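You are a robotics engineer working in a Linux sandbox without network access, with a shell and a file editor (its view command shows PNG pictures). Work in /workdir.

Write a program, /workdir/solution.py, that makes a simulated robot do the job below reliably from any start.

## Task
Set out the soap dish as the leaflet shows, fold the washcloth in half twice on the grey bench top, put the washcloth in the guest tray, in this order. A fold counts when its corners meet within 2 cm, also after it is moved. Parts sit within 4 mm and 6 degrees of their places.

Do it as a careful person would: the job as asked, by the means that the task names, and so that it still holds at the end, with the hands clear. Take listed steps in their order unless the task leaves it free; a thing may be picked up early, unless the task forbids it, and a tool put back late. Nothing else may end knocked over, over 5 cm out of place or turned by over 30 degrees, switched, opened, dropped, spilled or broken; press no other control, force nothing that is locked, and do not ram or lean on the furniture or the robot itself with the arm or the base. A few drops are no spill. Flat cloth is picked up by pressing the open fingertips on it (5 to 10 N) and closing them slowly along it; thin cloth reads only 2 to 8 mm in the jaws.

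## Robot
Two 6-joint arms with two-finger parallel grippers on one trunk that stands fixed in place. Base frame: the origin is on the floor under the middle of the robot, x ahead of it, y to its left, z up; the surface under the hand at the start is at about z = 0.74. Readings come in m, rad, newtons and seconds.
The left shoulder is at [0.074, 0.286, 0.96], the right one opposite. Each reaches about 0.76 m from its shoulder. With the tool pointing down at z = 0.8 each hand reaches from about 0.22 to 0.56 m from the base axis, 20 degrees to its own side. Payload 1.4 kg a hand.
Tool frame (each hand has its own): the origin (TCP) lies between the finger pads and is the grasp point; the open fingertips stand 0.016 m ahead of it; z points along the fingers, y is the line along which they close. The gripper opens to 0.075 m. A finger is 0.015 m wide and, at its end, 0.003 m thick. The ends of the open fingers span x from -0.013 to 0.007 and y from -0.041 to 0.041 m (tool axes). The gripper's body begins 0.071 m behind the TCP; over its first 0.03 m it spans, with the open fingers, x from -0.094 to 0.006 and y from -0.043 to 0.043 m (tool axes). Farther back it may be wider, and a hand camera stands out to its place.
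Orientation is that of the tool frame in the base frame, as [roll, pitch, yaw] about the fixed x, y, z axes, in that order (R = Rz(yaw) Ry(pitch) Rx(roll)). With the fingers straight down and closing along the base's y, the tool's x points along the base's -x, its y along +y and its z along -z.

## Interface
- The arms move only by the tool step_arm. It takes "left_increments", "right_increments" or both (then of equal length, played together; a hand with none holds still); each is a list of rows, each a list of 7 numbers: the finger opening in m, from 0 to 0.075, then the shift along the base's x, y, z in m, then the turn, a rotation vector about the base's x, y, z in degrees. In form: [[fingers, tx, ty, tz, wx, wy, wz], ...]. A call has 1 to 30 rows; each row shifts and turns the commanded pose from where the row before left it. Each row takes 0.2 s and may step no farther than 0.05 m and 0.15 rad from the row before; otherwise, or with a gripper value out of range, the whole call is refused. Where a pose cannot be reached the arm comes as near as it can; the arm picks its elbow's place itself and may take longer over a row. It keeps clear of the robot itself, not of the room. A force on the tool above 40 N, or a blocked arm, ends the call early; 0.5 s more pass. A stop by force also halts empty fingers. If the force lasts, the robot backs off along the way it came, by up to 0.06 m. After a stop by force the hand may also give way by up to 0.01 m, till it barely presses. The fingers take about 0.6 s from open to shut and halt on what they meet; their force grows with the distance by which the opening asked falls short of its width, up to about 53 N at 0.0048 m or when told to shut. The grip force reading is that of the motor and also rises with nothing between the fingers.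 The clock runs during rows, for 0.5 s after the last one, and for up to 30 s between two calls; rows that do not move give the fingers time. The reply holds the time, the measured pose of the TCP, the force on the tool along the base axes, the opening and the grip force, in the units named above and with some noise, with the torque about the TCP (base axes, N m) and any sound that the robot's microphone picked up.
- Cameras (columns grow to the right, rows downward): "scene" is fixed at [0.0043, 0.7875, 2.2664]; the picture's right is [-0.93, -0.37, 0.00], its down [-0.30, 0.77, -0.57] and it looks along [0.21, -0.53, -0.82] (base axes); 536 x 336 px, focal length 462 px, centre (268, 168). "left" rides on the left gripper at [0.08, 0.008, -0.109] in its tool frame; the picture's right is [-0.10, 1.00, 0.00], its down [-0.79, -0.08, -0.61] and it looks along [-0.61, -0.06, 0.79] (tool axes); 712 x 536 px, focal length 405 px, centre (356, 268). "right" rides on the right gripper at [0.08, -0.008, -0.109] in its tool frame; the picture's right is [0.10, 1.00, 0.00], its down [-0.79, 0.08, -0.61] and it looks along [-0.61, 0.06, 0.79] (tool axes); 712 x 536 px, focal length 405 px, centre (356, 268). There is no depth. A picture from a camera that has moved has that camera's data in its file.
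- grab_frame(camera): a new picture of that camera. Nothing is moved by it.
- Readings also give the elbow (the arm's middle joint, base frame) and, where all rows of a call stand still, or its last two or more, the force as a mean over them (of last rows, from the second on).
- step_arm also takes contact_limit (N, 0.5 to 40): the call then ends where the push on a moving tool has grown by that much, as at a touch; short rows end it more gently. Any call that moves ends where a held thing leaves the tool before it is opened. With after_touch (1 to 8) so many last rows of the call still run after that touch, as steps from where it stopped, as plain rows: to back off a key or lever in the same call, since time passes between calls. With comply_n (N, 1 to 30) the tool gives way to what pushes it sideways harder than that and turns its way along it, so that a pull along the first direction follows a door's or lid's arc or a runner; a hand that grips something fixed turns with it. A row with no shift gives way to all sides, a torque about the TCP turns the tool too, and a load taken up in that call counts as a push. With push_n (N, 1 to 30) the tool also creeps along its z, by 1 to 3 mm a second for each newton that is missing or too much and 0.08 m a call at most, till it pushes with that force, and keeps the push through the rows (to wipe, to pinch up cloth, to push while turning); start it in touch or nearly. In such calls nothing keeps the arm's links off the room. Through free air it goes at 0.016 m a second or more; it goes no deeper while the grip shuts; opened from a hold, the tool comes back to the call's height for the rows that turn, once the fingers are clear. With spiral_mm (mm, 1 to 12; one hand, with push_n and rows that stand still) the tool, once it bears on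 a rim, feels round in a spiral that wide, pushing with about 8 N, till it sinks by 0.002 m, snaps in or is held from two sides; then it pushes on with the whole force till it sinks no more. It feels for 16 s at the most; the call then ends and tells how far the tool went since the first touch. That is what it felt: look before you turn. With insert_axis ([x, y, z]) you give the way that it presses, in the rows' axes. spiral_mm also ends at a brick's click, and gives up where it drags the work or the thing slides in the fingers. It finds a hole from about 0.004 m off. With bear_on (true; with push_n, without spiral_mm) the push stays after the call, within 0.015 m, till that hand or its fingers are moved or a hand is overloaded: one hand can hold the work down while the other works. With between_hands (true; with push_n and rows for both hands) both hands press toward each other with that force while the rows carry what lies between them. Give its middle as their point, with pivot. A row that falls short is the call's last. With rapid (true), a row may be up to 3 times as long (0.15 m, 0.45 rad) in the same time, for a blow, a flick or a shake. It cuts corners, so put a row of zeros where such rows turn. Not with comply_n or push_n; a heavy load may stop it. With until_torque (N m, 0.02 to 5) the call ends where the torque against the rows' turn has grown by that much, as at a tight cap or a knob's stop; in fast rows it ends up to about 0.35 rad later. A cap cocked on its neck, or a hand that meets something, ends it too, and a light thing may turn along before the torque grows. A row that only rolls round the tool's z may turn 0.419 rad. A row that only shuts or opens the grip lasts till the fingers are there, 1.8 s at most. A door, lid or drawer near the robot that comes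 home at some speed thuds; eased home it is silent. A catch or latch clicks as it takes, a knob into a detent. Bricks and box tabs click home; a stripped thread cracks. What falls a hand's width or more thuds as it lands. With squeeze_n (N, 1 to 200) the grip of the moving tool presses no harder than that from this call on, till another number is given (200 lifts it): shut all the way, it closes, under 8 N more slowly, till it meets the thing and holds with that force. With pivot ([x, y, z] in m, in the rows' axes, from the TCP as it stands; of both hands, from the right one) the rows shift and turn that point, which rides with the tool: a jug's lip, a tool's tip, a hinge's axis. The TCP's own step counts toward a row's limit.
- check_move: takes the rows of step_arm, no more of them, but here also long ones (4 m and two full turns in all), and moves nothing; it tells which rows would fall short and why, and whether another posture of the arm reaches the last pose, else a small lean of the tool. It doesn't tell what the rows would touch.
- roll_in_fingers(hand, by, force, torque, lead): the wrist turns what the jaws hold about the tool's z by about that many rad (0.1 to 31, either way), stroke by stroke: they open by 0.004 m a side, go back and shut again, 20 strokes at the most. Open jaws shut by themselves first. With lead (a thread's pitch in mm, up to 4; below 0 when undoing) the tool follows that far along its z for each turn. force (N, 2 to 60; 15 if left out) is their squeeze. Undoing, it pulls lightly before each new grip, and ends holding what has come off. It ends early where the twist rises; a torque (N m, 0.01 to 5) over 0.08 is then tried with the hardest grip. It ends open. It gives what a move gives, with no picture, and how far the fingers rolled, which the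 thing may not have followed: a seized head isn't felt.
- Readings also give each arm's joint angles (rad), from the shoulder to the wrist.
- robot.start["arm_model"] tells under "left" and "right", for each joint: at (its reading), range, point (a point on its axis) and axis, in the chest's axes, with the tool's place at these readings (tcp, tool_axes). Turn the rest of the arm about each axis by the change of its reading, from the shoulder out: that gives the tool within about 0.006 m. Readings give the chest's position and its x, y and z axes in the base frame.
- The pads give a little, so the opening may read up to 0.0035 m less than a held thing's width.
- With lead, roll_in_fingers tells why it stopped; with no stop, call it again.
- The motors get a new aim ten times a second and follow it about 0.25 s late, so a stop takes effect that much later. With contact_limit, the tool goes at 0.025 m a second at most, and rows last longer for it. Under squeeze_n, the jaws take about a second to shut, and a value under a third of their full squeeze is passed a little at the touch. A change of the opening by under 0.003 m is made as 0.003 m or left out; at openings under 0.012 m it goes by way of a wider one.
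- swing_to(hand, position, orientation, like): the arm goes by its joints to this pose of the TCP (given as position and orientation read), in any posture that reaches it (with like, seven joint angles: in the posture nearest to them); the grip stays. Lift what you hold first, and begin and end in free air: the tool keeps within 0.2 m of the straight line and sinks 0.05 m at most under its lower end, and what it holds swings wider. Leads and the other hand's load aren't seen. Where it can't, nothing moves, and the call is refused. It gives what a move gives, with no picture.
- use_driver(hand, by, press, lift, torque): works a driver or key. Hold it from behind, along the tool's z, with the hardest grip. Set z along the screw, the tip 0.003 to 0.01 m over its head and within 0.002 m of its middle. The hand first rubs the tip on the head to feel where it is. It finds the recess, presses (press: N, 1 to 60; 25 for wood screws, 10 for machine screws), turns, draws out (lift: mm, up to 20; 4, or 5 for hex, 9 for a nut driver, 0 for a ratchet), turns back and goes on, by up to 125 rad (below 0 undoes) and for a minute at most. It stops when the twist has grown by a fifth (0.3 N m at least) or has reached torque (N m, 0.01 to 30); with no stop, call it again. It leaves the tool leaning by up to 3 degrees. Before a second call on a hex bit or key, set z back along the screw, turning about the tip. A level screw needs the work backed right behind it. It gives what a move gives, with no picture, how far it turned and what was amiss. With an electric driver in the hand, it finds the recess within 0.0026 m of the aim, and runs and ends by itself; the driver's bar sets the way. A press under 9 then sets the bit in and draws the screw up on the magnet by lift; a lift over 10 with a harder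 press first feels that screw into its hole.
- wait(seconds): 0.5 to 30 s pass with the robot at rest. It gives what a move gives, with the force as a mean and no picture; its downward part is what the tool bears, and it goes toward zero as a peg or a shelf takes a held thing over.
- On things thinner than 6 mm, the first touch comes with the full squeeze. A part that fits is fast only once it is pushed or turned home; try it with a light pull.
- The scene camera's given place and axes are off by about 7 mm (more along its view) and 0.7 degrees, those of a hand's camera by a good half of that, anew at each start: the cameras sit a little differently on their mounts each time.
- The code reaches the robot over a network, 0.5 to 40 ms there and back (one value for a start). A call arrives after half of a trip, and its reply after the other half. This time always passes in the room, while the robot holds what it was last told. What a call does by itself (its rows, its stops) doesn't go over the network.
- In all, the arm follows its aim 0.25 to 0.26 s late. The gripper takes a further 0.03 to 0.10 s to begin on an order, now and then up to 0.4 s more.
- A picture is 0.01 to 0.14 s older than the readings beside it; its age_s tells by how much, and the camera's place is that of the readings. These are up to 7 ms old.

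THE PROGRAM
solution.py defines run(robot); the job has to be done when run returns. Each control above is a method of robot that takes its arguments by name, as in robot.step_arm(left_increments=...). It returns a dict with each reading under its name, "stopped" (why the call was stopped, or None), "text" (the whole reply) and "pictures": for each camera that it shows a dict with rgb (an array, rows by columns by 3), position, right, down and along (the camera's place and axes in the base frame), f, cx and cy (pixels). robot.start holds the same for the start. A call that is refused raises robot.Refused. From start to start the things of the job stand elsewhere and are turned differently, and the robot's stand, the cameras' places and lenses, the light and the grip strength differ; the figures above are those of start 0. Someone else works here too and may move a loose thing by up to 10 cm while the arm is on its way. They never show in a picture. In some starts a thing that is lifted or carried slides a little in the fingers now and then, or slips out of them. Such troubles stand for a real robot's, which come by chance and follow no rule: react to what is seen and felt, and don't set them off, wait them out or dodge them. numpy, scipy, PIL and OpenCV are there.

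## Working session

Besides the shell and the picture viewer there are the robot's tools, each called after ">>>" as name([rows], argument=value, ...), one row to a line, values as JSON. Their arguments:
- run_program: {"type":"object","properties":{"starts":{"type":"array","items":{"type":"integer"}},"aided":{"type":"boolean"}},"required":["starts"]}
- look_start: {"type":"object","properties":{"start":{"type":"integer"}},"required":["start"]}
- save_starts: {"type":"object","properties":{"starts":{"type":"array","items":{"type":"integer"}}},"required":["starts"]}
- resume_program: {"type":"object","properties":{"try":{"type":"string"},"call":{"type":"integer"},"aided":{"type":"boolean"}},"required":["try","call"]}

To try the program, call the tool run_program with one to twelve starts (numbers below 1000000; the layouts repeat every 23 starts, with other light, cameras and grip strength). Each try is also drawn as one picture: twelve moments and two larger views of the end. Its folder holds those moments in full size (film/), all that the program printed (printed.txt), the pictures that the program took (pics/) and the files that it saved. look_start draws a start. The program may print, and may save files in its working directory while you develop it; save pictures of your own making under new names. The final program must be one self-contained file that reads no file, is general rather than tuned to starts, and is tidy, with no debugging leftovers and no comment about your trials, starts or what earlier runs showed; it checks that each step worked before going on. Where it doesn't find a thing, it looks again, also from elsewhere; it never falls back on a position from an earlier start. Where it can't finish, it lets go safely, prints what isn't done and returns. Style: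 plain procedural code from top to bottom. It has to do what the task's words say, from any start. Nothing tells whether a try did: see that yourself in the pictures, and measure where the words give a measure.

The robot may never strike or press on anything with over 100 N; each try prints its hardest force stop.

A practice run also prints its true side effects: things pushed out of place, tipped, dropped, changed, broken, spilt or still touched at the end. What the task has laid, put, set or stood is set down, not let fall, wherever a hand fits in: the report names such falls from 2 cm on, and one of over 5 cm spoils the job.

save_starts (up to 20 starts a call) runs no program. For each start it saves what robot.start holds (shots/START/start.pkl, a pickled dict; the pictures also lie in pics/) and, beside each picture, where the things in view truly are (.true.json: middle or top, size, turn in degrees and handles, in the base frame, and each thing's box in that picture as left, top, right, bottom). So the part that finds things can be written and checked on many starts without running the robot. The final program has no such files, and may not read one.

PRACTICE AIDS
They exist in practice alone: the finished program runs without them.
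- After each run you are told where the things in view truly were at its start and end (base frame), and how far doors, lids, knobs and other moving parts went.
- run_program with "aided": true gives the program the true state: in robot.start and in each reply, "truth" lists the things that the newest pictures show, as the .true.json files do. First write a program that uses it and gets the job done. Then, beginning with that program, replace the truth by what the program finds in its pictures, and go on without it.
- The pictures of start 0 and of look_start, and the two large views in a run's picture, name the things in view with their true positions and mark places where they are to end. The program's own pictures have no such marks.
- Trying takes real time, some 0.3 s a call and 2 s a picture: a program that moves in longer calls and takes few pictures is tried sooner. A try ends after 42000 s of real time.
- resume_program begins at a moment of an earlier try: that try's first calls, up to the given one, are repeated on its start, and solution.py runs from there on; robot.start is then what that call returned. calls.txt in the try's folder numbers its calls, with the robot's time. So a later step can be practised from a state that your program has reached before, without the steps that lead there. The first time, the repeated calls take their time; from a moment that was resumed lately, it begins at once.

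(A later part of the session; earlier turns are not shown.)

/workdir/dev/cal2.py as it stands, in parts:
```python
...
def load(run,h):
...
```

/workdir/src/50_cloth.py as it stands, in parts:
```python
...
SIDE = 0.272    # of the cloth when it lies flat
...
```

```bash
cd /workdir; sed -n 296,356p src/50_cloth.py; cat src/10_arm.py
```

```text
        glide([{hand: raised(grip[1], 0.025)}], 0.01)
        if holds_cloth([hand]):
            return grip[2]
    return None


def trail_out(hand):
    """Lays down cloth that hangs from one hand, drawn out aslant so that its corners show."""
    side = 1 if hand == "left" else -1
    way = heading(side * 140 * DEG)
    park(OTHER[hand])
    drape({hand: (work_place(SIDE / 2) + 0.17 * way, tool_axes(-side * 50 * DEG, 10 * DEG))}, way,
          [(0.34, 0.37), (0.31, 0.3), (0.12, 0.09), (0.0, 0.012)])


def spread(corners, way):
    """Lifts the cloth by two corners, stretches their edge and draws it down flat onto the bench.
    Gives the two places where these corners then lie."""
    places, middle = [corners[hand]["place"] for hand in HANDS], work_place(SIDE / 2)
    park("right")
    yaws = {"left": pinch_corner("left", corners["left"], way)}
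    if not yaws["left"]:
        return places
    edge = places[0] - places[1]
    aside = min(np.linalg.norm(edge) + 0.03, 0.25) * heading(np.clip(np.arctan2(edge[1], edge[0]), 70 * DEG, 110 * DEG))
    glide([{"left": (places[1] + aside + 0.025 * UP, tool_axes(-80 * DEG, 25 * DEG))}], 0.012)
    dbg("aside", cloth_log("aside"))
    yaws["right"] = pinch_corner("right", corners["right"], way)
    if not yaws["right"]:
        release(["left"])
        return places

    def parted(half, x=0.38, z=BENCH_Z + 0.3):
        lean = np.interp(half, (0.05, 0.11), (30, 16)) * DEG
        return {hand: (np.array([x, middle[1] + side * half, z]), tool_axes(yaws[hand], lean)) for hand, side in zip(HANDS, (1, -1))}

    half = min(np.linalg.norm(hand_pose("left")[0] - hand_pose("right")[0]) / 2, 0.106)
    glide([{hand: raised(hand_pose(hand), 0.08) for hand in HANDS}, parted(half)])
    while half < 0.165 and holds_cloth(HANDS) and (hand_pose("left")[0] - hand_pose("right")[0])[1] / 2 > half - 0.003:
        half += 0.006
        glide([parted(half)])
        dbg("stretch", half, (hand_pose("left")[0] - hand_pose("right")[0]) / 2)
    if not holds_cloth(HANDS):
        trail_out(max(HANDS, key=lambda hand: ARM[hand]["width"]))
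        return places
    ends = parted(half, middle[0] + 0.125 * way[0], BENCH_Z)
    sweep = ((0.28, 0.29), (0.25, 0.24), (0.2, 0.205), (0.08, 0.2))   # combs the lower corners backwards
    glide([shifted(ends, height * UP - before * way) for before, height in sweep])
    glide([shifted(ends, 0.29 * UP - 0.08 * way)])
    drape(ends, way, [(0.3, 0.29), (0.275, 0.245), (0.22, 0.19), (0.115, 0.085), (0.0, 0.012)])
    return [ends[hand][0] + 0.016 * (way + side * Y) for hand, side in zip(HANDS, (1, -1))]


def shake_out(outline):
    """Lifts the cloth by one corner, so that it falls open, and lays it down on the free part of the bench."""
    grips = [(corner_grip(hand, point, -X), hand, point) for hand in HANDS for point in grip_points(outline)]
    grip, hand, point = min(grips, key=lambda entry: entry[0][0] if entry[0] else np.inf, default=(None,) * 3)
    if grip:
        park(OTHER[hand])
        if pinch_corner(hand, point, -X):
            glide([{hand: raised(hand_pose(hand), 0.32)}])
"""Sets out the soap dish, folds the washcloth in half twice and lays it in the guest tray.

The arms' readings are some degrees off, so both arms are first calibrated on pictures of the
tray. Every thing is then measured again from close by before it is taken or set down, and each
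step is checked in a new picture. Lengths are in m, angles in rad, places in the base frame.
"""
from itertools import permutations, product

import cv2
import numpy as np
from scipy import ndimage
from scipy.optimize import least_squares
from scipy.spatial.transform import Rotation

HANDS = ("left", "right")
OTHER = {"left": "right", "right": "left"}
BENCH_Z = 0.74
UP = np.array([0.0, 0.0, 1.0])
DEG = np.pi / 180

ROBOT = {}    # the link to the robot and its last reply
ARM = {}      # by hand: model, calibration and state of the command
THINGS = {}   # by name: where the thing was last measured
MARKS = {}    # by name: the things that haven't been moved since, as landmarks
SIGHTS = []   # measurements of landmarks, for the calibration
BENCH = {}    # the bench top's front and left edges
ASKEW = {}    # by name: how a seated part lies off its place, in the tray's axes


# ------------------------------------------------------------------ geometry

def turn(vector):
    return cv2.Rodrigues(np.asarray(vector, float))[0]


def turn_of(matrix):
    return Rotation.from_matrix(matrix).as_rotvec()


def yaw_matrix(yaw):
    return turn([0, 0, yaw])


def yaw_of(matrix):
    return np.arctan2(matrix[1, 0], matrix[0, 0])


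def wrap(angle, period=2 * np.pi):
    return (angle + period / 2) % period - period / 2


def unit(vector):
    return vector / (np.linalg.norm(vector, axis=-1, keepdims=True) + 1e-12)


def heading(yaw):
    return np.array([np.cos(yaw), np.sin(yaw), 0.0])


def compose(a, b):
    """Poses are pairs of a position and a rotation matrix."""
    return a[0] + a[1] @ b[0], a[1] @ b[1]


def inverse(a):
    return -a[1].T @ a[0], a[1].T


def flat_pose(x, y, z, yaw):
    return np.array([x, y, z], float), yaw_matrix(yaw)


def apart(a, b, lever=0.06):
    """The distance of two poses, with their turn counted at this lever."""
    return np.linalg.norm(np.r_[a[0] - b[0], lever * turn_of(a[1] @ b[1].T)])


def raised(pose, height):
    return pose[0] + height * UP, pose[1]


def tipped(pose, way, tilt):
    """The fingertips' pose with the fingers tipped so that they point along way."""
    return pose[0], turn(np.cross(way, UP) * tilt) @ pose[1]


# ------------------------------------------------------------------ the arms

JOINTS = [0, 1, 3, 4, 5, 6]
UPRIGHT = np.array([0, 0, 1, 1, 1, 0]) * np.pi / 2
DOWN = np.diag([-1.0, 1.0, -1.0])
TIP = np.array([-0.001, 0.0, 0.016])   # between the fingertips, in the tool frame
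OPEN = 0.075
FRICTION = np.array([0.0055, 0.021, 0.016, 0.010, 0.009, 0.010])   # how far a joint trails
STIFFNESS = np.array([80.0, 80.0, 80.0, 10.0, 10.0, 10.0])         # of the joints, in N m/rad

# Spread of an arm's errors: joint zeros, shift and tilt of its base, shift and turn of its hand, sag.
ERROR_SPREAD = np.r_[np.array([1, 1.5, 1.5, 3, 3, 3]) * DEG, [0.008] * 3, [0.6 * DEG] * 2,
                     [0.003] * 3, [1.5 * DEG] * 3, [0.02] * 2]


def tool_axes(yaw, lean=0.0, side=0.0):
    """Fingers down and closing across the heading yaw; lean tips them towards that heading."""
    return yaw_matrix(yaw) @ turn([side, 0, 0]) @ turn([0, -lean, 0]) @ DOWN


def chain(hand, q):
    """The model's TCP pose at these joint angles, with a point and the axis of each joint."""
    arm = ARM[hand]
    pose, points, axes = (np.zeros(3), np.eye(3)), [], []
    for point, axis, angle in zip(arm["point"], arm["axis"], q - arm["at"]):
        points.append(pose[0] + pose[1] @ point)
        axes.append(pose[1] @ axis)
        step = turn(axis * angle)
        pose = compose(pose, (point - step @ point, step))
    return compose(pose, arm["tcp"]), np.array(points), np.array(axes)


def model_joints(hand, positions, axes):
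    """Joint angles that give these TCP poses in the model; a stretched arm where too far."""
    tcp, points, joint_axes = ARM[hand]["upright"]
    wrist = np.array([points[3, 0], points[3, 1], points[4, 2]])
    fore = points[3] - points[2]
    upper, lower = np.linalg.norm(points[2] - points[1]), np.linalg.norm(fore)
    w = positions + axes @ (DOWN.T @ (wrist - tcp[0])) - np.r_[points[0, :2], points[1, 2]]
    swing = np.arctan2(w[:, 1], w[:, 0])
    local = Rotation.from_rotvec(np.outer(-swing, UP)).as_matrix() @ axes @ DOWN.T
    pitch = np.arctan2(local[:, 0, 2], local[:, 2, 2])
    tilt = -np.arcsin(np.clip(local[:, 1, 2], -1, 1))
    roll = np.arctan2(local[:, 1, 0], local[:, 1, 1])
    drop = points[3, 2] - wrist[2]
    out = np.hypot(w[:, 0], w[:, 1]) - (points[1, 0] - points[0, 0]) + drop * np.sin(pitch)
    high = w[:, 2] + drop * np.cos(pitch)
    bend = np.arccos(np.clip((out ** 2 + high ** 2 - upper ** 2 - lower ** 2) / (2 * upper * lower), -1, 1))
    shoulder = np.arctan2(out, high) - np.arctan2(lower * np.sin(bend), upper + lower * np.cos(bend))
    elbow = bend - np.arctan2(fore[0], fore[2])
    return UPRIGHT + np.c_[swing * np.sign(joint_axes[0, 2]), shoulder, elbow, pitch - shoulder - elbow,
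                           tilt * np.sign(joint_axes[4, 0]), roll * np.sign(joint_axes[5, 2])]


def sag_levers(q):
    """Rough level distance of the wrist from the shoulder and from the elbow."""
    fore = 0.25 * np.sin(q[..., 1] + q[..., 2] - 0.24)
    return np.stack([0.26 * np.sin(q[..., 1]) + fore - 0.35, fore - 0.2], -1)


def error_frames(hand):
    error, shoulder = ARM[hand]["error"], ARM[hand]["upright"][1][1]
    tilt = turn([error[9], error[10], 0])
    return (shoulder - tilt @ shoulder + error[6:9], tilt), (TIP + error[11:14], turn(error[14:17]))


def tip_pose(hand, q, with_twists=False):
    """Calibrated pose of the fingertips; on request also its twist for each of the arm's errors."""
    error, levers = ARM[hand]["error"], sag_levers(q)
    base, mount = error_frames(hand)
    tcp, points, axes = chain(hand, q + error[:6] + np.r_[0, error[17:] * levers, 0, 0, 0])
    pose = compose(compose(base, tcp), mount)
    if not with_twists:
        return pose
    joints = np.c_[np.cross(axes, pose[0] - base[0] - points @ base[1].T), axes]
    level, none = np.eye(3)[:2], np.zeros((3, 3))
    return pose, np.r_[joints, np.c_[np.eye(3), none], np.c_[np.cross(level, pose[0] - points[1]), level],
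                       np.c_[pose[1].T, none], np.c_[none, pose[1].T], joints[1:3] * levers[:, None]].T


def joints_for(hand, poses):
    """Joint readings that put the fingertips at these poses, and how much room the joints have left."""
    error = ARM[hand]["error"]
    base, mount = (inverse(frame) for frame in error_frames(hand))
    positions, axes = np.array([p[0] for p in poses]), np.array([p[1] for p in poses])
    q = model_joints(hand, (positions + axes @ mount[0]) @ base[1].T + base[0], base[1] @ axes @ mount[1])
    q -= error[:6]
    q[:, 1:3] -= error[17:] * sag_levers(q)
    low, high = ARM[hand]["range"].T
    return np.clip(q, low, high), np.minimum(q - low, high - q).min(1)


def in_reach(hand, poses, room=0.03):
    return joints_for(hand, poses)[1].min() > room


def hand_pose(hand):
    return tip_pose(hand, ARM[hand]["q"])


def read_tcp(reply, hand):
    return (np.array(reply[hand + "_position"]),
            Rotation.from_euler("xyz", reply[hand + "_orientation"]).as_matrix())


def take_reading(reply):
    ROBOT["reply"] = reply
    for hand in HANDS:
        arm, (position, axes) = ARM[hand], read_tcp(reply, hand)
        q = model_joints(hand, position[None], axes[None])[0]
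        arm.update(lead=arm["lead"] + arm.get("q", q) - q, q=q, width=reply[hand + "_grip_width"])


def camera_pose(picture):
    axes = np.array([picture["right"], picture["down"], picture["along"]], float).T
    return np.array(picture["position"], float), Rotation.from_matrix(axes).as_matrix()


def set_up(robot):
    ROBOT["link"] = robot
    for store in (THINGS, MARKS, SIGHTS, BENCH):
        store.clear()
    ASKEW.update({name: np.zeros(6) for name in PARTS})
    start = robot.start
    chest = np.array(start["chest position"])
    for hand in HANDS:
        model = start["arm_model"][hand]
        limits = np.array(model["range"])[JOINTS] + np.outer(FRICTION + 0.012, [1, -1])
        limits[2, 0] = 0.55   # the elbow stays a little bent
        tips = compose(read_tcp(start, hand), (TIP, np.eye(3)))
        ARM[hand] = {
            "at": np.array(model["at"])[JOINTS], "range": limits,
            "point": np.array(model["point"])[JOINTS] + chest, "axis": unit(np.array(model["axis"])[JOINTS]),
            "tcp": (np.array(model["tcp"]) + chest, Rotation.from_matrix(np.array(model["tool_axes"]).T).as_matrix()),
            "camera": compose(inverse(tips), camera_pose(start["pictures"][hand])),
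            "error": np.zeros(len(ERROR_SPREAD)), "grip": OPEN}
        forget_lead(hand)
        ARM[hand]["upright"] = chain(hand, UPRIGHT)
    take_reading(start)


# ------------------------------------------------------------------ moving

def forget_lead(hand):
    """After a stop the command stands about at the reading, until the joints show how they trail it."""
    ARM[hand].update(lead=np.zeros(6), bias=np.zeros(6), unsure=np.ones(6, bool))


def send(rows, **options):
    """Plays rows for one or both hands and tells whether they ran in full."""
    count = len(next(iter(rows.values())))
    for first in range(0, count, 30):
        lists = {hand + "_increments": np.asarray(part[first:first + 30], float).tolist()
                 for hand, part in rows.items()}
        reply = ROBOT["link"].step_arm(**lists, **options)
        take_reading(reply)
        if reply["stopped"] or "out of reach" in reply["text"]:
            for hand in rows:
                forget_lead(hand)
            return False
    return True


def still_rows(openings):
    return [[opening, 0, 0, 0, 0, 0, 0] for opening in openings]


def rows_along(hand, commands):
    """Rows that take the hand's command through these joint angles."""
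    arm = ARM[hand]
    poses = [chain(hand, q)[0] for q in [arm["q"] + arm["lead"], *commands]]
    return np.array([np.r_[arm["grip"], b[0] - a[0], turn_of(b[1] @ a[1].T) / DEG] for a, b in zip(poses, poses[1:])])


def send_commands(commands, rest=1, **options):
    rows = {hand: rows_along(hand, path) for hand, path in commands.items()}
    sizes = np.max([np.maximum(np.linalg.norm(r[:, 1:4], axis=1) / 0.049, np.linalg.norm(r[:, 4:], axis=1) / 8.4)
                    for r in rows.values()], axis=0)
    pieces = sizes.astype(int) + 1
    for hand, part in rows.items():
        part[:, 1:] /= pieces[:, None]
        rows[hand] = list(np.repeat(part, pieces, axis=0)) + still_rows([ARM[hand]["grip"]] * rest)
    if not send(rows, **options):
        return False
    for hand, path in commands.items():
        ARM[hand]["lead"] = path[-1] - ARM[hand]["q"]
    return True


def follow(paths, touching=False, push=0.0, rest=1, **options):
    """Takes the joints along these paths. Each command leads its joint by what friction holds back,
    and by as much more as presses the fingertips down with the force push."""
    commands, ways, biases, before = {}, {}, {}, {hand: ARM[hand]["q"] for hand in paths}
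    for hand, path in paths.items():
        aim, lead, way = ARM[hand]["q"], ARM[hand]["lead"] - ARM[hand]["bias"], np.zeros(6)
        biases[hand] = -push * tip_pose(hand, path[-1], True)[1][2, :6] / STIFFNESS
        commands[hand] = []
        for q in path:
            moves = abs(q - aim) > 0.0015
            way = np.where(moves, np.sign(q - aim), way)
            pull = np.clip(way * lead, 0.85 * FRICTION, 2.5 * FRICTION) if len(path) == 1 else FRICTION
            lead = np.where(moves, way * pull, lead)
            aim = np.where(moves, q, aim)
            commands[hand].append(aim + lead + biases[hand])
        ways[hand] = way
    if not send_commands(commands, rest, **options):
        return False
    for hand in paths:
        arm = ARM[hand]
        arm["bias"] = biases[hand]
        if not touching and not push:
            gone = abs(arm["q"] - before[hand]) * (ways[hand] != 0)
            trust = (gone > 0.004) * np.where(arm["unsure"], 1.0, np.where(gone > 0.1, 0.6, 0.2))
            arm["lead"] += trust * (ways[hand] * FRICTION - arm["lead"])
            arm["unsure"] &= trust == 0
    return True


def eased(count):
    """Fractions of a move that starts briskly and ends gently."""
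    share = np.arange(1, count + 1) / count
    return np.sin(share * np.pi / 2) if count > 2 else share


def between(a, b, share):
    return a[0] + share * (b[0] - a[0]), turn(share * turn_of(b[1] @ a[1].T)) @ a[1]


def move(targets, step=0.025, within=None, **options):
    """Moves the fingertips in straight lines; with within, goes on until they are that near."""
    starts = {hand: hand_pose(hand) for hand in targets}
    count = 1 + int(max(max(np.linalg.norm(pose[0] - starts[hand][0]) / step,
                            np.linalg.norm(turn_of(pose[1] @ starts[hand][1].T)) / 0.1)
                        for hand, pose in targets.items()))
    done = follow({hand: joints_for(hand, [between(starts[hand], pose, s) for s in eased(count)])[0]
                   for hand, pose in targets.items()}, **options)
    for hand, pose in targets.items() if within else ():
        settle(hand, pose, within)
    return done


def miss(hand, pose):
    return apart(hand_pose(hand), pose)


def nudge(hand, point, shift, yaw=0.0):
    """Shifts a point that rides with the hand by a little, and turns it. The wrist sticks least, so it does
    the work; the shoulder joins in only to change the height."""
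    pose, twists = tip_pose(hand, ARM[hand]["q"], True)
    speeds = np.r_[twists[:3, :6] + np.cross(twists[3:, :6].T, point - pose[0]).T, twists[5:, :6]]
    aims, joints = ([0, 1, 2, 3], [1, 3, 4, 5]) if shift[2] else ([0, 1, 3], [3, 4, 5])
    q, (low, high) = ARM[hand]["q"].copy(), ARM[hand]["range"].T
    q[joints] += np.linalg.solve(speeds[np.ix_(aims, joints)], np.r_[shift, yaw][aims])
    if (q < low - 0.005).any() or (q > high + 0.005).any():
        q = joints_for(hand, [(pose[0] + shift, yaw_matrix(yaw) @ pose[1])])[0][0]
    return follow({hand: [np.clip(q, low, high)]})


def settle(hand, pose, within):
    """Makes up for what the fingertips still miss of a pose near by, till they are about this near to it."""
    for slack in within * np.array([1, 1, 1, 1.3, 1.7, 2.5]):
        now = hand_pose(hand)
        shift, twist = pose[0] - now[0], turn_of(pose[1] @ now[1].T)
        if np.linalg.norm(shift) > 0.016 or np.linalg.norm(twist[:2]) > 25 * slack:
            follow({hand: joints_for(hand, [pose])[0]})
        elif np.linalg.norm([*shift, 0.04 * twist[2]]) > slack:
            nudge(hand, now[0], shift * [1, 1, abs(shift[2]) > 0.7 * slack], twist[2])
        else:
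            break


def press(hands, force):
    """Lowers the fingertips onto what is just beneath them, and presses with this force."""
    for _ in range(5):
        before = {hand: hand_pose(hand) for hand in hands}
        follow({hand: joints_for(hand, [raised(before[hand], -0.001)])[0] for hand in hands}, push=force, rest=0)
        if all(before[hand][0][2] - hand_pose(hand)[0][2] < 0.0015 for hand in hands):
            break


def travel(hand, pose, height=0.0):
    """Goes to a pose by the joints; on the way the fingertips keep above height and both ends."""
    for _ in range(3):
        now, width = hand_pose(hand), ARM[hand]["width"]
        far = np.linalg.norm((pose[0] - now[0])[:2]) > 0.03 or np.linalg.norm(turn_of(pose[1] @ now[1].T)) > 0.4
        floor = max(min(now[0][2], pose[0][2]), height if far else 0.0)
        stops = [ARM[hand]["q"]] + [lifted_joints(hand, end, floor) for end in (now, pose)]
        stops.append(joints_for(hand, [pose])[0][0])
        path = []
        for leg, (a, b) in enumerate(zip(stops, stops[1:])):
            size = np.max(abs(b - a) / [0.08, 0.08, 0.1, 0.12, 0.12, 0.13])
            for share in eased(int(size * 1.3) + 2) if size > 0.02 else ():
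                q = a + share * (b - a)
                path.append(lifted_joints(hand, tip_pose(hand, q), floor) if leg == 1 else q)
        if not path or follow({hand: path}, rest=2):
            return True
        if ARM[hand]["grip"] == 0 and ARM[hand]["width"] < 0.7 * width:
            break   # what it held is gone
    return False


def lifted_joints(hand, pose, floor=0.0):
    """Joint angles for this pose, raised to floor if lower. The tool tips outwards to spare the arm,
    and stays short of a place that is too far even so."""
    position = np.r_[pose[0][:2], max(pose[0][2], floor)]
    away, tips = unit((position - ARM[hand]["point"][0]) * [1, 1, 0]), np.arange(0, 1.2, 0.01)
    axes = Rotation.from_rotvec(np.outer(tips, np.cross(away, UP))).as_matrix() @ pose[1]
    for short in np.arange(0, 0.3, 0.01):
        q, room = joints_for(hand, [(position - short * away, tool) for tool in axes])
        stretched = q[:, 2] <= ARM[hand]["range"][2, 0]
        if not stretched.all():
            break
    return q[np.argmin(tips + 20 * np.maximum(-room, 0) + np.maximum(0.85 - q[:, 2], 0) + 100 * stretched)]


def set_grip(hand, opening, rows=4, **options):
    ARM[hand]["grip"] = opening
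    return any(send({hand: still_rows([opening] * rows)}, **options) for _ in range(3))


def back_off(hand, height=0.05):
    move({hand: tip_pose(hand, lifted_joints(hand, raised(hand_pose(hand), height)))}, 0.012)


def park(hand):
    """Takes the arm out to its own side, clear of the other one."""
    yaw = (0.35 if hand == "left" else -0.35)
    pose = np.r_[ARM[hand]["point"][0][:2], 0.98] + 0.22 * heading(yaw), tool_axes(yaw, 5 * DEG)
    if np.linalg.norm(hand_pose(hand)[0] - pose[0]) > 0.04:
        travel(hand, pose, 0.87)
```

```bash
cd /workdir; cat dev/hooks.py; cat dev/mkset.py; cat dev/build.py; cat dev/ed.py; cat dev/lib.py
```

```text
# ---------------- dev hooks (never in the final file)
import pickle, os, time, json, traceback
np.set_printoptions(precision=4, suppress=True, linewidth=220)
_LOG = open('dbg.txt', 'w')
_FLOG = open('force.txt', 'w')
_T0 = time.process_time()
def dbg(*a):
    n = ROBOT['link'].n if ROBOT else 0
    print(f'[{n}]', *[(f'{x:.4f}' if isinstance(x, (float, np.floating)) else x) for x in a], file=_LOG, flush=True)
def ps(p): return f'({p[0][0]:.4f} {p[0][1]:.4f} {p[0][2]:.4f} | {yaw_of(p[1])/DEG:.1f})'
class Proxy:
    def __init__(s, robot, n=0):
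        s.r = robot; s.start = robot.start; s.Refused = robot.Refused; s.n = n; s.truth = {}; s.note(robot.start)
    def note(s, r):
        for t in r.get('truth') or []:
            s.truth[t['name'] + ('' if 'centre' in t else ' top')] = t
    def __getattr__(s, name):
        f = getattr(s.r, name)
        def g(**k):
            r = f(**k); s.n += 1; s.note(r)
            if name != 'grab_frame' and 'left_contact_force' in r:
                print(s.n, round(r['time_s'], 1), *[(h[0], np.round(r[h + '_contact_force']).tolist(), np.round(np.array(r[h + '_joint angles'])[JOINTS], 2).tolist(), r[h + '_grip_width']) for h in HANDS if h + '_increments' in k], file=_FLOG, flush=True)
            if r.get('stopped') or 'out of reach' in r.get('text', ''):
                dbg('STOP', r.get('stopped'), [l[:300] for l in r['text'].split('\n') if not l.startswith(('left_', 'right_', 'chest', 'time_s', 'stopped'))])
            for line in r.get('text', '').split('\n'):
                if 'heard' in line.lower() or 'sound' in line.lower() or 'thud' in line.lower(): dbg('SOUND', line[:200])
            return r
        return g
_NAMES = {'tray': 'guest tray', 'dish': 'soap dish', 'rest': 'slatted soap rest', 'soap': 'soap bar'}
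def true_pose(n):
    t = ROBOT['link'].truth.get(_NAMES[n])
    return t and flat_pose(*t['centre'][:2], t['foot_top_z'][0], t['yaw'] * DEG)
def true_lie(n):
    p, t = true_pose(n), true_pose('tray')
    if not p or not t: return ''
    tr = ROBOT['link'].truth[_NAMES[n]]; o = compose(inverse(seat_of(n, t)), p)
    return f"TRUE {(o[0] * 1000).round(1)} yaw {wrap(yaw_of(o[1]), np.pi) / DEG:.1f} tilt {tr['tilt']}"
def true_cloth():
    t = ROBOT['link'].truth.get('washcloth')
    return t and np.array(t['own_corners'])
_VIEWS = []
_look = look
def look(camera):
    v = _look(camera); L = ROBOT['link']
    _VIEWS.append({'n': L.n, 'camera': camera, 'q': v.get('q'), 'width': v.get('width'), 'f': v['f'], 'centre': v['centre'], 'pose': v['pose'],
                   'truth': dict(L.truth), 'error': {h: ARM[h]['error'] for h in HANDS}, 'mount': {h: ARM[h]['camera'] for h in HANDS},
                   'qs': {h: ARM[h]['q'] for h in HANDS}, 'widths': {h: ARM[h]['width'] for h in HANDS},
                   'things': dict(THINGS), 'bench': dict(BENCH)})
    v['n'] = L.n
    pickle.dump((ARM, _VIEWS), open('views.pkl', 'wb'))
    return v
def checkpoint(name):
    L = ROBOT['link']
    set_grip('left', ARM['left']['grip'], 1)
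    pickle.dump((ARM, THINGS, MARKS, SIGHTS, BENCH, L.n, L.truth), open(f'state_{name}.pkl', 'wb'))
    dbg('CHECKPOINT', name, 'call', L.n, 'cpu', time.process_time() - _T0)
def restore(robot, path):
    a, t, m, s, b, n, truth = pickle.load(open(path, 'rb'))
    ARM.update(a); THINGS.update(t); MARKS.update(m); SIGHTS.extend(s); BENCH.update(b)
    ROBOT['link'] = Proxy(robot, n); ROBOT['link'].truth = truth | ROBOT['link'].truth
    for h in HANDS: ARM[h]['range'][2, 0] = 0.55; ARM[h].setdefault('bias', np.zeros(6))
    take_reading(robot.start)
def resume_state(robot, pattern):
    import glob
    best = None
    for path in glob.glob('/workdir/runs/' + pattern):
        a = pickle.load(open(path, 'rb'))[0]; ARM.update(a)
        d = sum(np.linalg.norm(chain(h, a[h]['q'])[0][0] - np.array(robot.start[h + '_position'])) for h in HANDS)
        if best is None or d < best[0]: best = d, path
    restore(robot, best[1]); dbg('restored', best)
    return int(best[1].split('_start')[1].split('/')[0])
def start_number(): return int(os.getcwd().split('_start')[-1])
def cloth_log(tag, cam='scene'):
    t = ROBOT['link'].truth.get('washcloth')
    if not t: return ''
    look(cam); t = ROBOT['link'].truth.get('washcloth')
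    c = np.array(t['own_corners']); c[:, 2] -= BENCH_Z
    d = lambda i, j: int(round(np.linalg.norm(c[i] - c[j]) * 1000))
    dbg('CLOTH', tag, (c * 1000).round().astype(int).tolist(), 'd03', d(0, 3), 'd12', d(1, 2), 'd01', d(0, 1), 'd23', d(2, 3), 'd02', d(0, 2), 'd13', d(1, 3), 'open', t['lies_open'], 'top', round(t['top_z'] - BENCH_Z, 3),
        'w', [ARM[h]['width'] for h in HANDS], 't', ROBOT['reply']['time_s'])
    return ''
def pinch_log(poses):
    out = ''
    for h, p in poses.items():
        n = hand_pose(h); d = n[0] - p[0]; close = unit(p[1][:, 1] * [1, 1, 0])
        out += f"{h[0]}: along {d @ close * 1000:.1f} across {d @ np.cross(close, UP) * 1000:.1f} z {d[2] * 1000:.1f} tilt {(np.arcsin(n[1][2, 1]) - np.arcsin(p[1][2, 1])) / DEG:.2f} yaw {turn_of(n[1] @ p[1].T)[2] / DEG:.1f} w {ARM[h]['width'] * 1000:.1f} | "
    return out
def bx(b): return b and f"{ps(b['pose'])} size {(b['size']*1000).round()} stray {b['stray']*1000:.0f} gaps {(b['gaps']*1000).round()} corners {(b['corners'][:, :2]*1000).round().astype(int).tolist()}"
_run = globals().get('run')
def run(robot):
    _run(Proxy(robot))
def layer_log(tag, inwards):
    if not ROBOT['link'].truth.get('washcloth'): return ''
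    look('scene'); c = true_cloth()
    if 'ORDER' not in TRY or tag in ('turned', 'before'): TRY['ORDER'] = np.argsort(c[:, 2])
    c = c[TRY['ORDER']]; d = (c - c.mean(0)) * 1000; far, lat = d @ inwards, d @ np.cross(UP, inwards)
    xy = max(np.linalg.norm((a - b)[:2]) for a in d for b in d)
    dbg('LAYERS', tag, 'far', far.round().astype(int).tolist(), 'lat', lat.round().astype(int).tolist(), 'z', ((c[:, 2] - BENCH_Z) * 1000).round().astype(int).tolist(), 'xy', round(xy),
        'top', round((ROBOT['link'].truth['washcloth']['top_z'] - BENCH_Z) * 1000), 'w', ARM['right']['width'], {k: v for k, v in TRY.items() if k in ('side', 'take', 'end', 'mid', 'inside', 'release')})
    TRY['XY'] = xy
    return ''
from lib import *
import re
dbg=lambda *a:None
out=[]
for run in sys.argv[1:]:
  for d in sorted(glob.glob(f'/workdir/runs/{run}_start*')):
    try: arm,vs=pickle.load(open(d+'/views.pkl','rb'))
    except Exception: continue
    ARM.clear();ARM.update(arm)
    files=[f for f in sorted(glob.glob(d+'/pics/*.png'),key=lambda f:int(os.path.basename(f).split('_')[0])) if not os.path.basename(f).startswith('000')]
    first=True
    for n in re.findall(r'\[(\d+)\] BOX [012] \(',open(d+'/dbg.txt').read()):
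        n=int(n); idx=[i for i,v in enumerate(vs) if v['n']<=n]
        sc=idx[-1]; hv=[i for i in idx[-3:] if vs[i]['camera'] in HANDS]
        t=vs[sc]['truth'].get('washcloth')
        if not t or not hv or sc>=len(files): continue
        views=[]
        for i in hv:
            v=vs[i]; rgb=cv2.imread(files[i])[...,::-1].copy(); use(v)
            views.append(refresh(dict(v,rgb=rgb,log=np.log(cv2.GaussianBlur(rgb.astype(np.float32),(0,0),0.8)+6))))
        mid=np.array(t['centre']); o=cloth_outline(views,mid)
        if not o: continue
        g=grid_over(o['middle'][:2]-0.2,o['middle'][:2]+0.2,0.001); im=np.zeros(g.shape[:2]+(3,)); w=np.zeros(g.shape[:2]+(1,))+1e-6
        for v in views:
            c,s=from_above(v,v['rgb'].astype(np.float32),BENCH_Z+0.004,g); s=(s>0)[...,None]*(1 if v['camera']=='left' else 0.001); im+=c*s; w+=s
        out.append(dict(run=os.path.basename(d),n=n,first=first,outline=o,true=np.array(t['own_corners']),open=t['lies_open'],im=np.clip(im/w,0,255).astype(np.uint8),g0=g[0,0],g1=g[1,0]-g[0,0],
                        arm={h:dict(ARM[h]) for h in HANDS},bench=dict(BENCH),things=vs[sc].get('things')))
        first=False
    print(d,len(out),flush=True)
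old=pickle.load(open('states.pkl','rb')) if os.path.exists('states.pkl') else []
pickle.dump([s for s in old if s['run'][:3] not in sys.argv[1:]]+out,open('states.pkl','wb'))
import sys,glob,re
# usage: build.py            -> final solution.py ;  build.py hook.py -> dev solution.py
src=''.join(open(f).read() for f in sorted(glob.glob('/workdir/src/*.py')))
if len(sys.argv)>1:
    src+='\n\n'+open('/workdir/dev/hooks.py').read()+''.join('\n'+open(f).read() for f in sys.argv[1:] if f!='-')
else:
    src=''.join(l for l in src.splitlines(True) if not re.match(r'\s*(dbg|checkpoint)\(',l))
compile(src,'solution.py','exec')
open('/workdir/solution.py','w').write(src)
def sub(path, old, new):
    path = '/workdir/' + path; s = open(path).read(); assert s.count(old) == 1, (path, old[:60], s.count(old)); open(path, 'w').write(s.replace(old, new))
def cut(path, start, end, new):
    path = '/workdir/' + path; s = open(path).read(); i = s.index(start); j = s.index(end, i) if end else len(s); open(path, 'w').write(s[:i] + new + s[j:])
A, S, V, P, C = 'src/10_arm.py', 'src/20_see.py', 'src/30_survey.py', 'src/40_parts.py', 'src/50_cloth.py'
import glob,pickle,sys,json,os
for _f in sorted(glob.glob('/workdir/src/*.py')): exec(compile(open(_f).read(),_f,'exec'))
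np.set_printoptions(precision=4,suppress=True,linewidth=200)
from mont import mont
class Fake:
    def __init__(s,st): s.start=st
def shot(s): return pickle.load(open(f'/workdir/shots/{s}/start.pkl','rb'))
NAMES={'tray':'guest tray','dish':'soap dish','rest':'slatted soap rest','soap':'soap bar'}
def truth_poses(things):
    o={}
    for n,m in NAMES.items():
        for t in things:
            if t['name']==m and 'centre' in t: o[n]=flat_pose(*t['centre'][:2],t['foot_top_z'][0],t['yaw']*DEG)
    return o
def layout(s):
    T=json.load(open(f'/workdir/shots/{s%23}/pics/000_scene.true.json'))['things'];return truth_poses(T),T
def overlay(view,items,im=None,zoom=1):
    im=cv2.resize(view['rgb'][...,::-1],None,fx=zoom,fy=zoom,interpolation=cv2.INTER_CUBIC) if im is None else im
    for name,pose,col in items:
        P,_,_=visible_edges(view,name,pose,{})
        for u in (project(view,P)+0.5)*zoom-0.5: cv2.circle(im,(int(round(u[0])),int(round(u[1]))),0 if zoom<2 else 1,col,-1)
    return im
def dbg(*a): print(*[(f'{x:.4f}' if isinstance(x,(float,np.floating)) else x) for x in a])
def checkpoint(n): pass
def ps(p): return f'({p[0][0]:.4f} {p[0][1]:.4f} {p[0][2]:.4f} | {yaw_of(p[1])/DEG:.1f})'
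def load_run(run,fresh=True):
    d=f'/workdir/runs/{run}'
    arm,vs=pickle.load(open(d+'/views.pkl','rb'))
    ARM.clear();ARM.update(arm);THINGS.clear();MARKS.clear();SIGHTS.clear()
    files=[f for f in sorted(glob.glob(d+'/pics/*.png'),key=lambda f:int(os.path.basename(f).split('_')[0])) if not os.path.basename(f).startswith('000')]
    out=[]
    for v,f in zip(vs,files):
        assert f.endswith(v['camera']+'.png'),(f,v['camera'])
        rgb=cv2.imread(f)[...,::-1].copy()
        w=dict(v,rgb=rgb,file=f,log=np.log(cv2.GaussianBlur(rgb.astype(np.float32),(0,0),0.8)+6))
        w['true']=truth_poses(list(v['truth'].values()))
        if v['camera'] in HANDS:
            h=v['camera']; ARM[h]['error']=v['error'][h]; ARM[h]['camera']=v['mount'][h]; refresh(w)
        else: w['blind']=np.zeros(rgb.shape[:2],bool)
        out.append(w)
    return out
def use(v):
    for h in HANDS: ARM[h]['error']=v['error'][h]; ARM[h]['camera']=v['mount'][h]; ARM[h]['q']=v['qs'][h]; ARM[h]['width']=v['widths'][h]
    BENCH.update(v.get('bench',{}))
def true_lie(n): return ''
```

```bash
cd /workdir; sed -n 278,300p src/50_cloth.py; cat dev/mont.py; cd dev; cat > st1.py <<'E'
from lib import *
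dbg=lambda *a:None
S=pickle.load(open('states.pkl','rb'))
def desc(s):
    c=s['true']; d=lambda i,j: np.linalg.norm((c[i]-c[j])[:2])
    sides=[d(i,i-1) for i in range(4)]
    return sides
for k,s in enumerate(S):
    sd=desc(s)
    print(k,s['run'],s['n'],'first' if s['first'] else '',(np.array(sd)*1000).round().astype(int),round(s['outline']['area']/SIDE**2,2),s['open'])
E
python3 st1.py | awk '{printf "%s\n",$0}' | head -220
```

```text
    dbg("pairs", [(round(float(p[0]), 1), p[1]["left"]["place"][:2].round(3).tolist(), p[1]["right"]["place"][:2].round(3).tolist(), int(p[2][0])) for p in sorted(plans, key=lambda p: p[0])[:3]])
    return min(plans, key=lambda plan: plan[0])[1:] if plans else None


def pinch_corner(hand, corner, way):
    """Goes over a corner, chooses the pinch anew from what shows there, and lifts the corner a little.
    Gives the hand's heading for laying it down, or None."""
    grip = corner_grip(hand, corner, way)
    for _ in range(3):
        outline = hover_over(hand, grip[1], 0.03)
        near = [(point["cost"] + (np.linalg.norm(point["place"] - corner["place"]) / 0.012) ** 2, point)
                for point in (grip_points(outline) if outline else [])]
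        cost, corner = min(near, key=lambda entry: entry[0], default=(np.inf, None))
        grip = cost < 18 and corner_grip(hand, corner, way)
        dbg("corner", hand, cost, corner, grip and (ps(grip[1]), grip[2] / DEG))
        if not grip:
            break
        pinch({hand: grip[1]})
        glide([{hand: raised(grip[1], 0.025)}], 0.01)
        if holds_cloth([hand]):
            return grip[2]
    return None

import sys, cv2, numpy as np
def mont(files, cols, scale=1.0, labels=None, out='view/m.png'):
    ims=[]
    for i,f in enumerate(files):
        im=cv2.imread(f) if isinstance(f,str) else f
        im=cv2.resize(im,None,fx=scale,fy=scale,interpolation=cv2.INTER_AREA if scale<1 else cv2.INTER_CUBIC)
        lab=labels[i] if labels else (f[-28:] if isinstance(f,str) else str(i))
        cv2.putText(im,str(lab),(4,14),0,0.45,(0,255,255),1,cv2.LINE_AA)
        ims.append(im)
    h=max(i.shape[0] for i in ims); w=max(i.shape[1] for i in ims)
    rows=(len(ims)+cols-1)//cols
    M=np.zeros((rows*h,cols*w,3),np.uint8)
    for i,im in enumerate(ims):
        r,c=divmod(i,cols); M[r*h:r*h+im.shape[0],c*w:c*w+im.shape[1]]=im
    cv2.imwrite(out,M)
if __name__=='__main__':
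    mont(sys.argv[4:],int(sys.argv[2]),float(sys.argv[3]),out=sys.argv[1])
0 031_start23 363 first [144 110 239 207] 0.44 0.43
1 031_start23 407  [157 110 239 214] 0.45 0.44
2 031_start23 462  [252 250 247 275] 0.53 0.49
3 031_start23 515  [222 279 271 266] 0.97 0.96
4 031_start23 563  [204 279 268 269] 0.9 0.88
5 031_start23 616  [267 274 271 279] 1.0 0.98
6 031_start23 651  [  7 279   9 279] 0.53 0.51
7 031_start23 691  [12  4  9 11] 0.27 0.26
8 031_start23 776  [213  80 183  25] 0.42 0.41
9 031_start23 807  [197  64 174  25] 0.41 0.4
10 031_start24 563 first [144 110 239 207] 0.25 0.43
11 031_start24 623  [150 110 239 217] 0.14 0.43
12 031_start24 669  [ 84 182  76 231] 0.19 0.38
13 031_start24 699  [ 84 182  76 231] 0.24 0.38
14 031_start24 748  [ 84 215  65 245] 0.21 0.39
15 031_start24 796  [145 148  88  84] 0.11 0.36
16 031_start24 898  [168  51 161  61] 0.23 0.42
17 031_start25 364 first [144 110 239 207] 0.44 0.43
18 031_start25 405  [155 109 239 215] 0.44 0.44
19 031_start25 449  [164 110 238 213] 0.45 0.44
20 031_start25 495  [159  71 246 276] 0.63 0.63
21 031_start25 547  [136 126 268 234] 0.44 0.44
22 031_start25 618  [277 276 219 257] 0.94 0.91
23 031_start25 664  [272 278 241 262] 0.95 0.92
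24 031_start25 738  [270 271 277 267] 1.02 0.98
25 031_start25 782  [275  11 270   4] 0.53 0.51
26 031_start25 829  [ 9 12 11 11] 0.27 0.27
27 031_start27 317 first [134 112 246 196] 0.46 0.44
28 031_start27 362  [128 112 246 221] 0.47 0.45
29 031_start27 427  [271 210  78 261] 0.68 0.67
30 031_start27 488  [266 168  34 254] 0.56 0.56
31 031_start27 543  [269 263 109 274] 0.77 0.73
32 031_start27 584  [268 261 107 269] 0.77 0.74
33 031_start27 637  [223 272 125 174] 0.5 0.49
34 031_start27 690  [245 267 107 263] 0.73 0.7
35 031_start27 747  [275 280 267 269] 1.02 0.98
36 031_start27 782  [  6 279   7 279] 0.54 0.5
37 031_start29 346 first [139 109 237 202] 0.45 0.44
38 031_start29 428  [217 204 210 194] 0.55 0.57
39 031_start29 472  [106 277 244 250] 0.72 0.7
40 031_start29 522  [248 271 276 280] 0.99 0.94
41 031_start29 570  [ 17 279  21 278] 0.54 0.53
42 031_start29 617  [ 16 276  22 278] 0.55 0.54
43 031_start29 654  [ 14 276  22 277] 0.55 0.54
44 031_start29 689  [ 16 277  22 277] 0.55 0.54
45 031_start29 751  [ 65 267  17 279] 0.51 0.51
46 031_start29 819  [ 54 266  12 268] 0.5 0.5
47 031_start30 371 first [145 110 239 208] 0.44 0.43
48 031_start30 427  [161 110 239 220] 0.46 0.45
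49 031_start30 499  [258 260 256 270] 0.49 0.48
50 031_start30 538  [219 256 257 221] 0.44 0.43
51 031_start30 596  [261 258 260 261] 0.49 0.46
52 031_start30 654  [106 249 232 123] 0.31 0.31
53 031_start30 696  [ 94 264 246 110] 0.35 0.34
54 031_start30 746  [103 251 239 119] 0.32 0.32
55 031_start30 786  [103 232 223 117] 0.33 0.32
56 031_start31 439 first [145 110 239 208] 0.44 0.43
57 031_start31 484  [152 110 239 219] 0.45 0.44
58 031_start31 538  [273 260 254 260] 0.53 0.49
59 031_start31 592  [259 279 276 255] 0.97 0.94
60 031_start31 642  [273 274 266 278] 1.03 1.0
61 031_start31 676  [  4 276   6 279] 0.54 0.51
62 031_start31 724  [ 7 25  6 17] 0.26 0.25
63 031_start31 876  [ 9 95  8 99] 0.31 0.31
64 031_start31 907  [ 57 233  25 159] 0.42 0.42
65 031_start34 290 first [144 110 239 207] 0.44 0.43
66 031_start34 337  [151 110 239 218] 0.45 0.44
67 031_start34 382  [156 110 239 220] 0.45 0.44
68 031_start34 430  [154  85 217 276] 0.58 0.58
69 031_start34 464  [146  97 226 164] 0.53 0.52
70 031_start34 511  [ 91  45  29 121] 0.28 0.28
71 031_start34 558  [ 90  44  29 120] 0.27 0.28
72 031_start34 612  [ 97 138 191  76] 0.39 0.4
73 031_start34 649  [ 68 151 190  76] 0.4 0.4
74 031_start34 683  [ 47 165 190  78] 0.39 0.39
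75 031_start34 733  [130 145 257 266] 0.69 0.67
76 031_start35 335 first [135 108 238 210] 0.45 0.44
77 031_start35 383  [140 108 239 223] 0.47 0.45
78 031_start35 450  [270 250 260 262] 0.5 0.47
79 031_start35 500  [262 278 276 246] 0.95 0.92
80 031_start35 548  [275 275 269 279] 1.02 0.99
81 031_start35 585  [  6 276   1 278] 0.54 0.52
82 031_start35 625  [  4 276   1 278] 0.55 0.52
83 031_start35 650  [  2 276   1 278] 0.55 0.51
84 031_start35 698  [  4 275   9 278] 0.52 0.5
85 031_start35 747  [268 271 269 280] 1.0 0.98
86 031_start35 782  [  5 278   5 279] 0.53 0.51
87 031_start35 817  [  4 277   4 279] 0.54 0.51
88 031_start38 501 first [144 110 239 207] 0.44 0.43
89 031_start38 544  [151 110 239 218] 0.45 0.44
90 031_start38 600  [254 157 258 254] 0.57 0.52
91 031_start38 652  [264 278 277 255] 0.97 0.94
92 031_start38 726  [267 273 271 279] 1.01 0.98
93 031_start38 772  [  5 278   6 280] 0.54 0.51
94 031_start38 822  [263 271 272 280] 0.99 0.97
95 031_start38 865  [  8 278   8 278] 0.54 0.5
96 031_start38 903  [11  2  7  8] 0.28 0.26
97 031_start40 818 first [147 115 235 197] 0.41 0.41
98 031_start40 875  [156 115 235 208] 0.43 0.42
99 031_start40 942  [128 151 111 199] 0.46 0.46
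100 031_start40 1015  [133 277 195 223] 0.72 0.7
101 031_start40 1068  [ 68 274 132 266] 0.64 0.63
102 031_start40 1131  [260 275 277 279] 1.02 0.99
103 031_start45 326 first [145 110 239 208] 0.45 0.43
104 031_start45 390  [108 151 212 248] 0.38 0.38
105 031_start45 471  [276 274 253 252] 0.94 0.92
106 031_start45 525  [267 274 270 268] 1.0 0.97
107 031_start45 568  [ 12 276  12 279] 0.55 0.53
108 031_start45 618  [ 12 276  11 278] 0.56 0.52
109 031_start45 656  [ 12 276  11 278] 0.56 0.52
110 031_start45 694  [ 12 276  11 278] 0.56 0.52
111 031_start45 739  [114 152  15 270] 0.49 0.49
112 031_start45 795  [ 54 260  19 262] 0.45 0.45
113 031_start45 854  [ 96 240  31 272] 0.54 0.54
114 032_start46 696 first [144 110 239 207] 0.44 0.43
115 032_start46 750  [273 279 260 270] 1.01 0.99
116 032_start46 785  [  5 277   4 278] 0.54 0.52
117 032_start46 825  [9 4 3 6] 0.28 0.27
118 032_start46 905  [18 23 22 18] 0.27 0.28
119 032_start46 948  [17 22 22 17] 0.26 0.28
120 032_start46 990  [20 24 21 23] 0.27 0.28
121 032_start46 1049  [22 26 24 28] 0.28 0.28
122 032_start46 1081  [19 39 96 62] 0.26 0.26
123 032_start47 328 first [144 113 243 207] 0.46 0.44
124 032_start47 377  [271 277 278 268] 1.03 1.0
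125 032_start47 411  [  7 276   9 278] 0.54 0.52
126 032_start47 450  [14  8  8 14] 0.29 0.27
127 032_start47 674  [163  31 147  46] 0.28 0.28
128 032_start47 685  [163  31 147  46] 0.29 0.28
129 032_start48 378 first [144 110 239 207] 0.44 0.43
130 032_start48 444  [274 277 270 271] 1.02 1.0
131 032_start48 486  [  6 276   2 278] 0.54 0.5
132 032_start48 527  [10 18  2 21] 0.26 0.26
133 032_start48 736  [ 45 155  21 120] 0.25 0.26
134 032_start48 755  [ 45 155  21 120] 0.25 0.26
135 032_start48 792  [ 36 175  60 180] 0.29 0.29
136 032_start50 401 first [134 112 246 196] 0.46 0.44
137 032_start50 462  [236 115 201 251] 0.67 0.63
138 032_start50 518  [264  79 213 252] 0.64 0.59
139 032_start50 572  [257 110 254 256] 0.76 0.73
140 032_start50 621  [269 273 278 273] 1.03 0.99
141 032_start50 667  [276  10 277   8] 0.53 0.51
142 032_start50 720  [ 7 10 13  9] 0.28 0.27
143 032_start52 418 first [139 109 237 202] 0.45 0.44
144 032_start52 458  [272 277 272 269] 1.02 0.99
145 032_start52 493  [  2 278   2 278] 0.53 0.52
146 032_start52 533  [10  4  2  7] 0.27 0.26
147 032_start52 603  [ 91  37 138  14] 0.26 0.25
148 032_start52 614  [ 91  37 138  14] 0.26 0.25
149 032_start52 642  [213  15 177  30] 0.43 0.41
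150 032_start52 696  [273 270 276 106] 0.72 0.72
151 032_start52 748  [277 273 273 272] 1.03 1.0
152 032_start52 784  [279  11 276   7] 0.53 0.52
153 032_start52 825  [10 10  7 13] 0.27 0.27
154 032_start55 317 first [144 110 239 207] 0.45 0.43
155 032_start55 363  [273 276 271 270] 1.03 1.0
156 032_start55 401  [ 13 276   7 278] 0.54 0.51
157 032_start55 471  [ 12 275   7 275] 0.55 0.53
158 032_start55 524  [ 67 275  27 276] 0.57 0.56
159 032_start55 589  [242 271 261 272] 0.56 0.51
160 032_start55 638  [253 140 274 270] 0.76 0.71
161 032_start55 704  [254 141 252 273] 0.75 0.69
162 032_start55 720  [254 141 252 273] 0.74 0.69
163 032_start55 736  [254 141 252 273] 0.74 0.69
164 032_start55 796  [247 150 233 263] 0.72 0.68
165 032_start58 342 first [134 110 237 208] 0.43 0.42
166 032_start58 391  [272 278 271 265] 1.02 0.99
167 032_start58 429  [ 10 277   3 278] 0.53 0.52
168 032_start58 467  [10 13  3  7] 0.27 0.26
169 032_start59 421 first [141 107 230 198] 0.37 0.37
170 032_start59 477  [183 202 133 240] 0.48 0.47
171 032_start59 533  [275 270 133 255] 0.74 0.72
172 032_start59 587  [257 260  22 162] 0.65 0.62
173 032_start59 639  [220 265 127  60] 0.28 0.3
174 032_start59 667  [183 214  73  39] 0.31 0.31
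175 032_start59 700  [183 220  73  39] 0.33 0.32
176 032_start59 731  [180 221  73  39] 0.32 0.32
177 032_start59 789  [180 221  73  39] 0.32 0.32
178 032_start59 822  [181 219  74  37] 0.34 0.34
179 032_start59 875  [247 266 149  80] 0.7 0.67
180 032_start61 332 first [144 110 239 207] 0.45 0.43
181 032_start61 399  [272 278 274 269] 1.04 0.99
182 032_start61 445  [  2 276   1 278] 0.54 0.52
183 032_start61 485  [12  4  2  9] 0.28 0.27
184 032_start63 427 first [147 115 235 197] 0.41 0.41
185 032_start63 473  [271 279 267 273] 1.04 1.0
186 032_start63 508  [  8 278   5 277] 0.54 0.52
187 032_start63 544  [15 13  7 10] 0.28 0.26
188 032_start63 692  [150  70 154  13] 0.31 0.31
189 032_start63 723  [153  71 150  14] 0.32 0.31
190 032_start63 762  [145  96 152  14] 0.29 0.28
191 032_start63 791  [189 226 244 217] 0.49 0.47
192 032_start63 822  [201 240 260 231] 0.5 0.48
193 032_start63 850  [203 241 260 234] 0.5 0.49
194 032_start65 354 first [144 110 239 207] 0.44 0.43
195 032_start65 400  [269 276 273 275] 1.04 1.0
196 032_start65 438  [  9 277   6 278] 0.54 0.5
197 032_start65 478  [15 16  7 12] 0.28 0.26
198 032_start65 708  [ 7 22 31 27] 0.27 0.28
199 032_start65 746  [ 4 23 31 29] 0.27 0.28
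200 032_start68 328 first [144 110 239 207] 0.44 0.43
201 032_start68 381  [274 277 271 269] 1.02 1.0
202 032_start68 428  [  4 276   4 278] 0.54 0.52
203 032_start68 494  [  4 276   4 277] 0.55 0.53
204 032_start68 529  [14 28  4 12] 0.29 0.27
```

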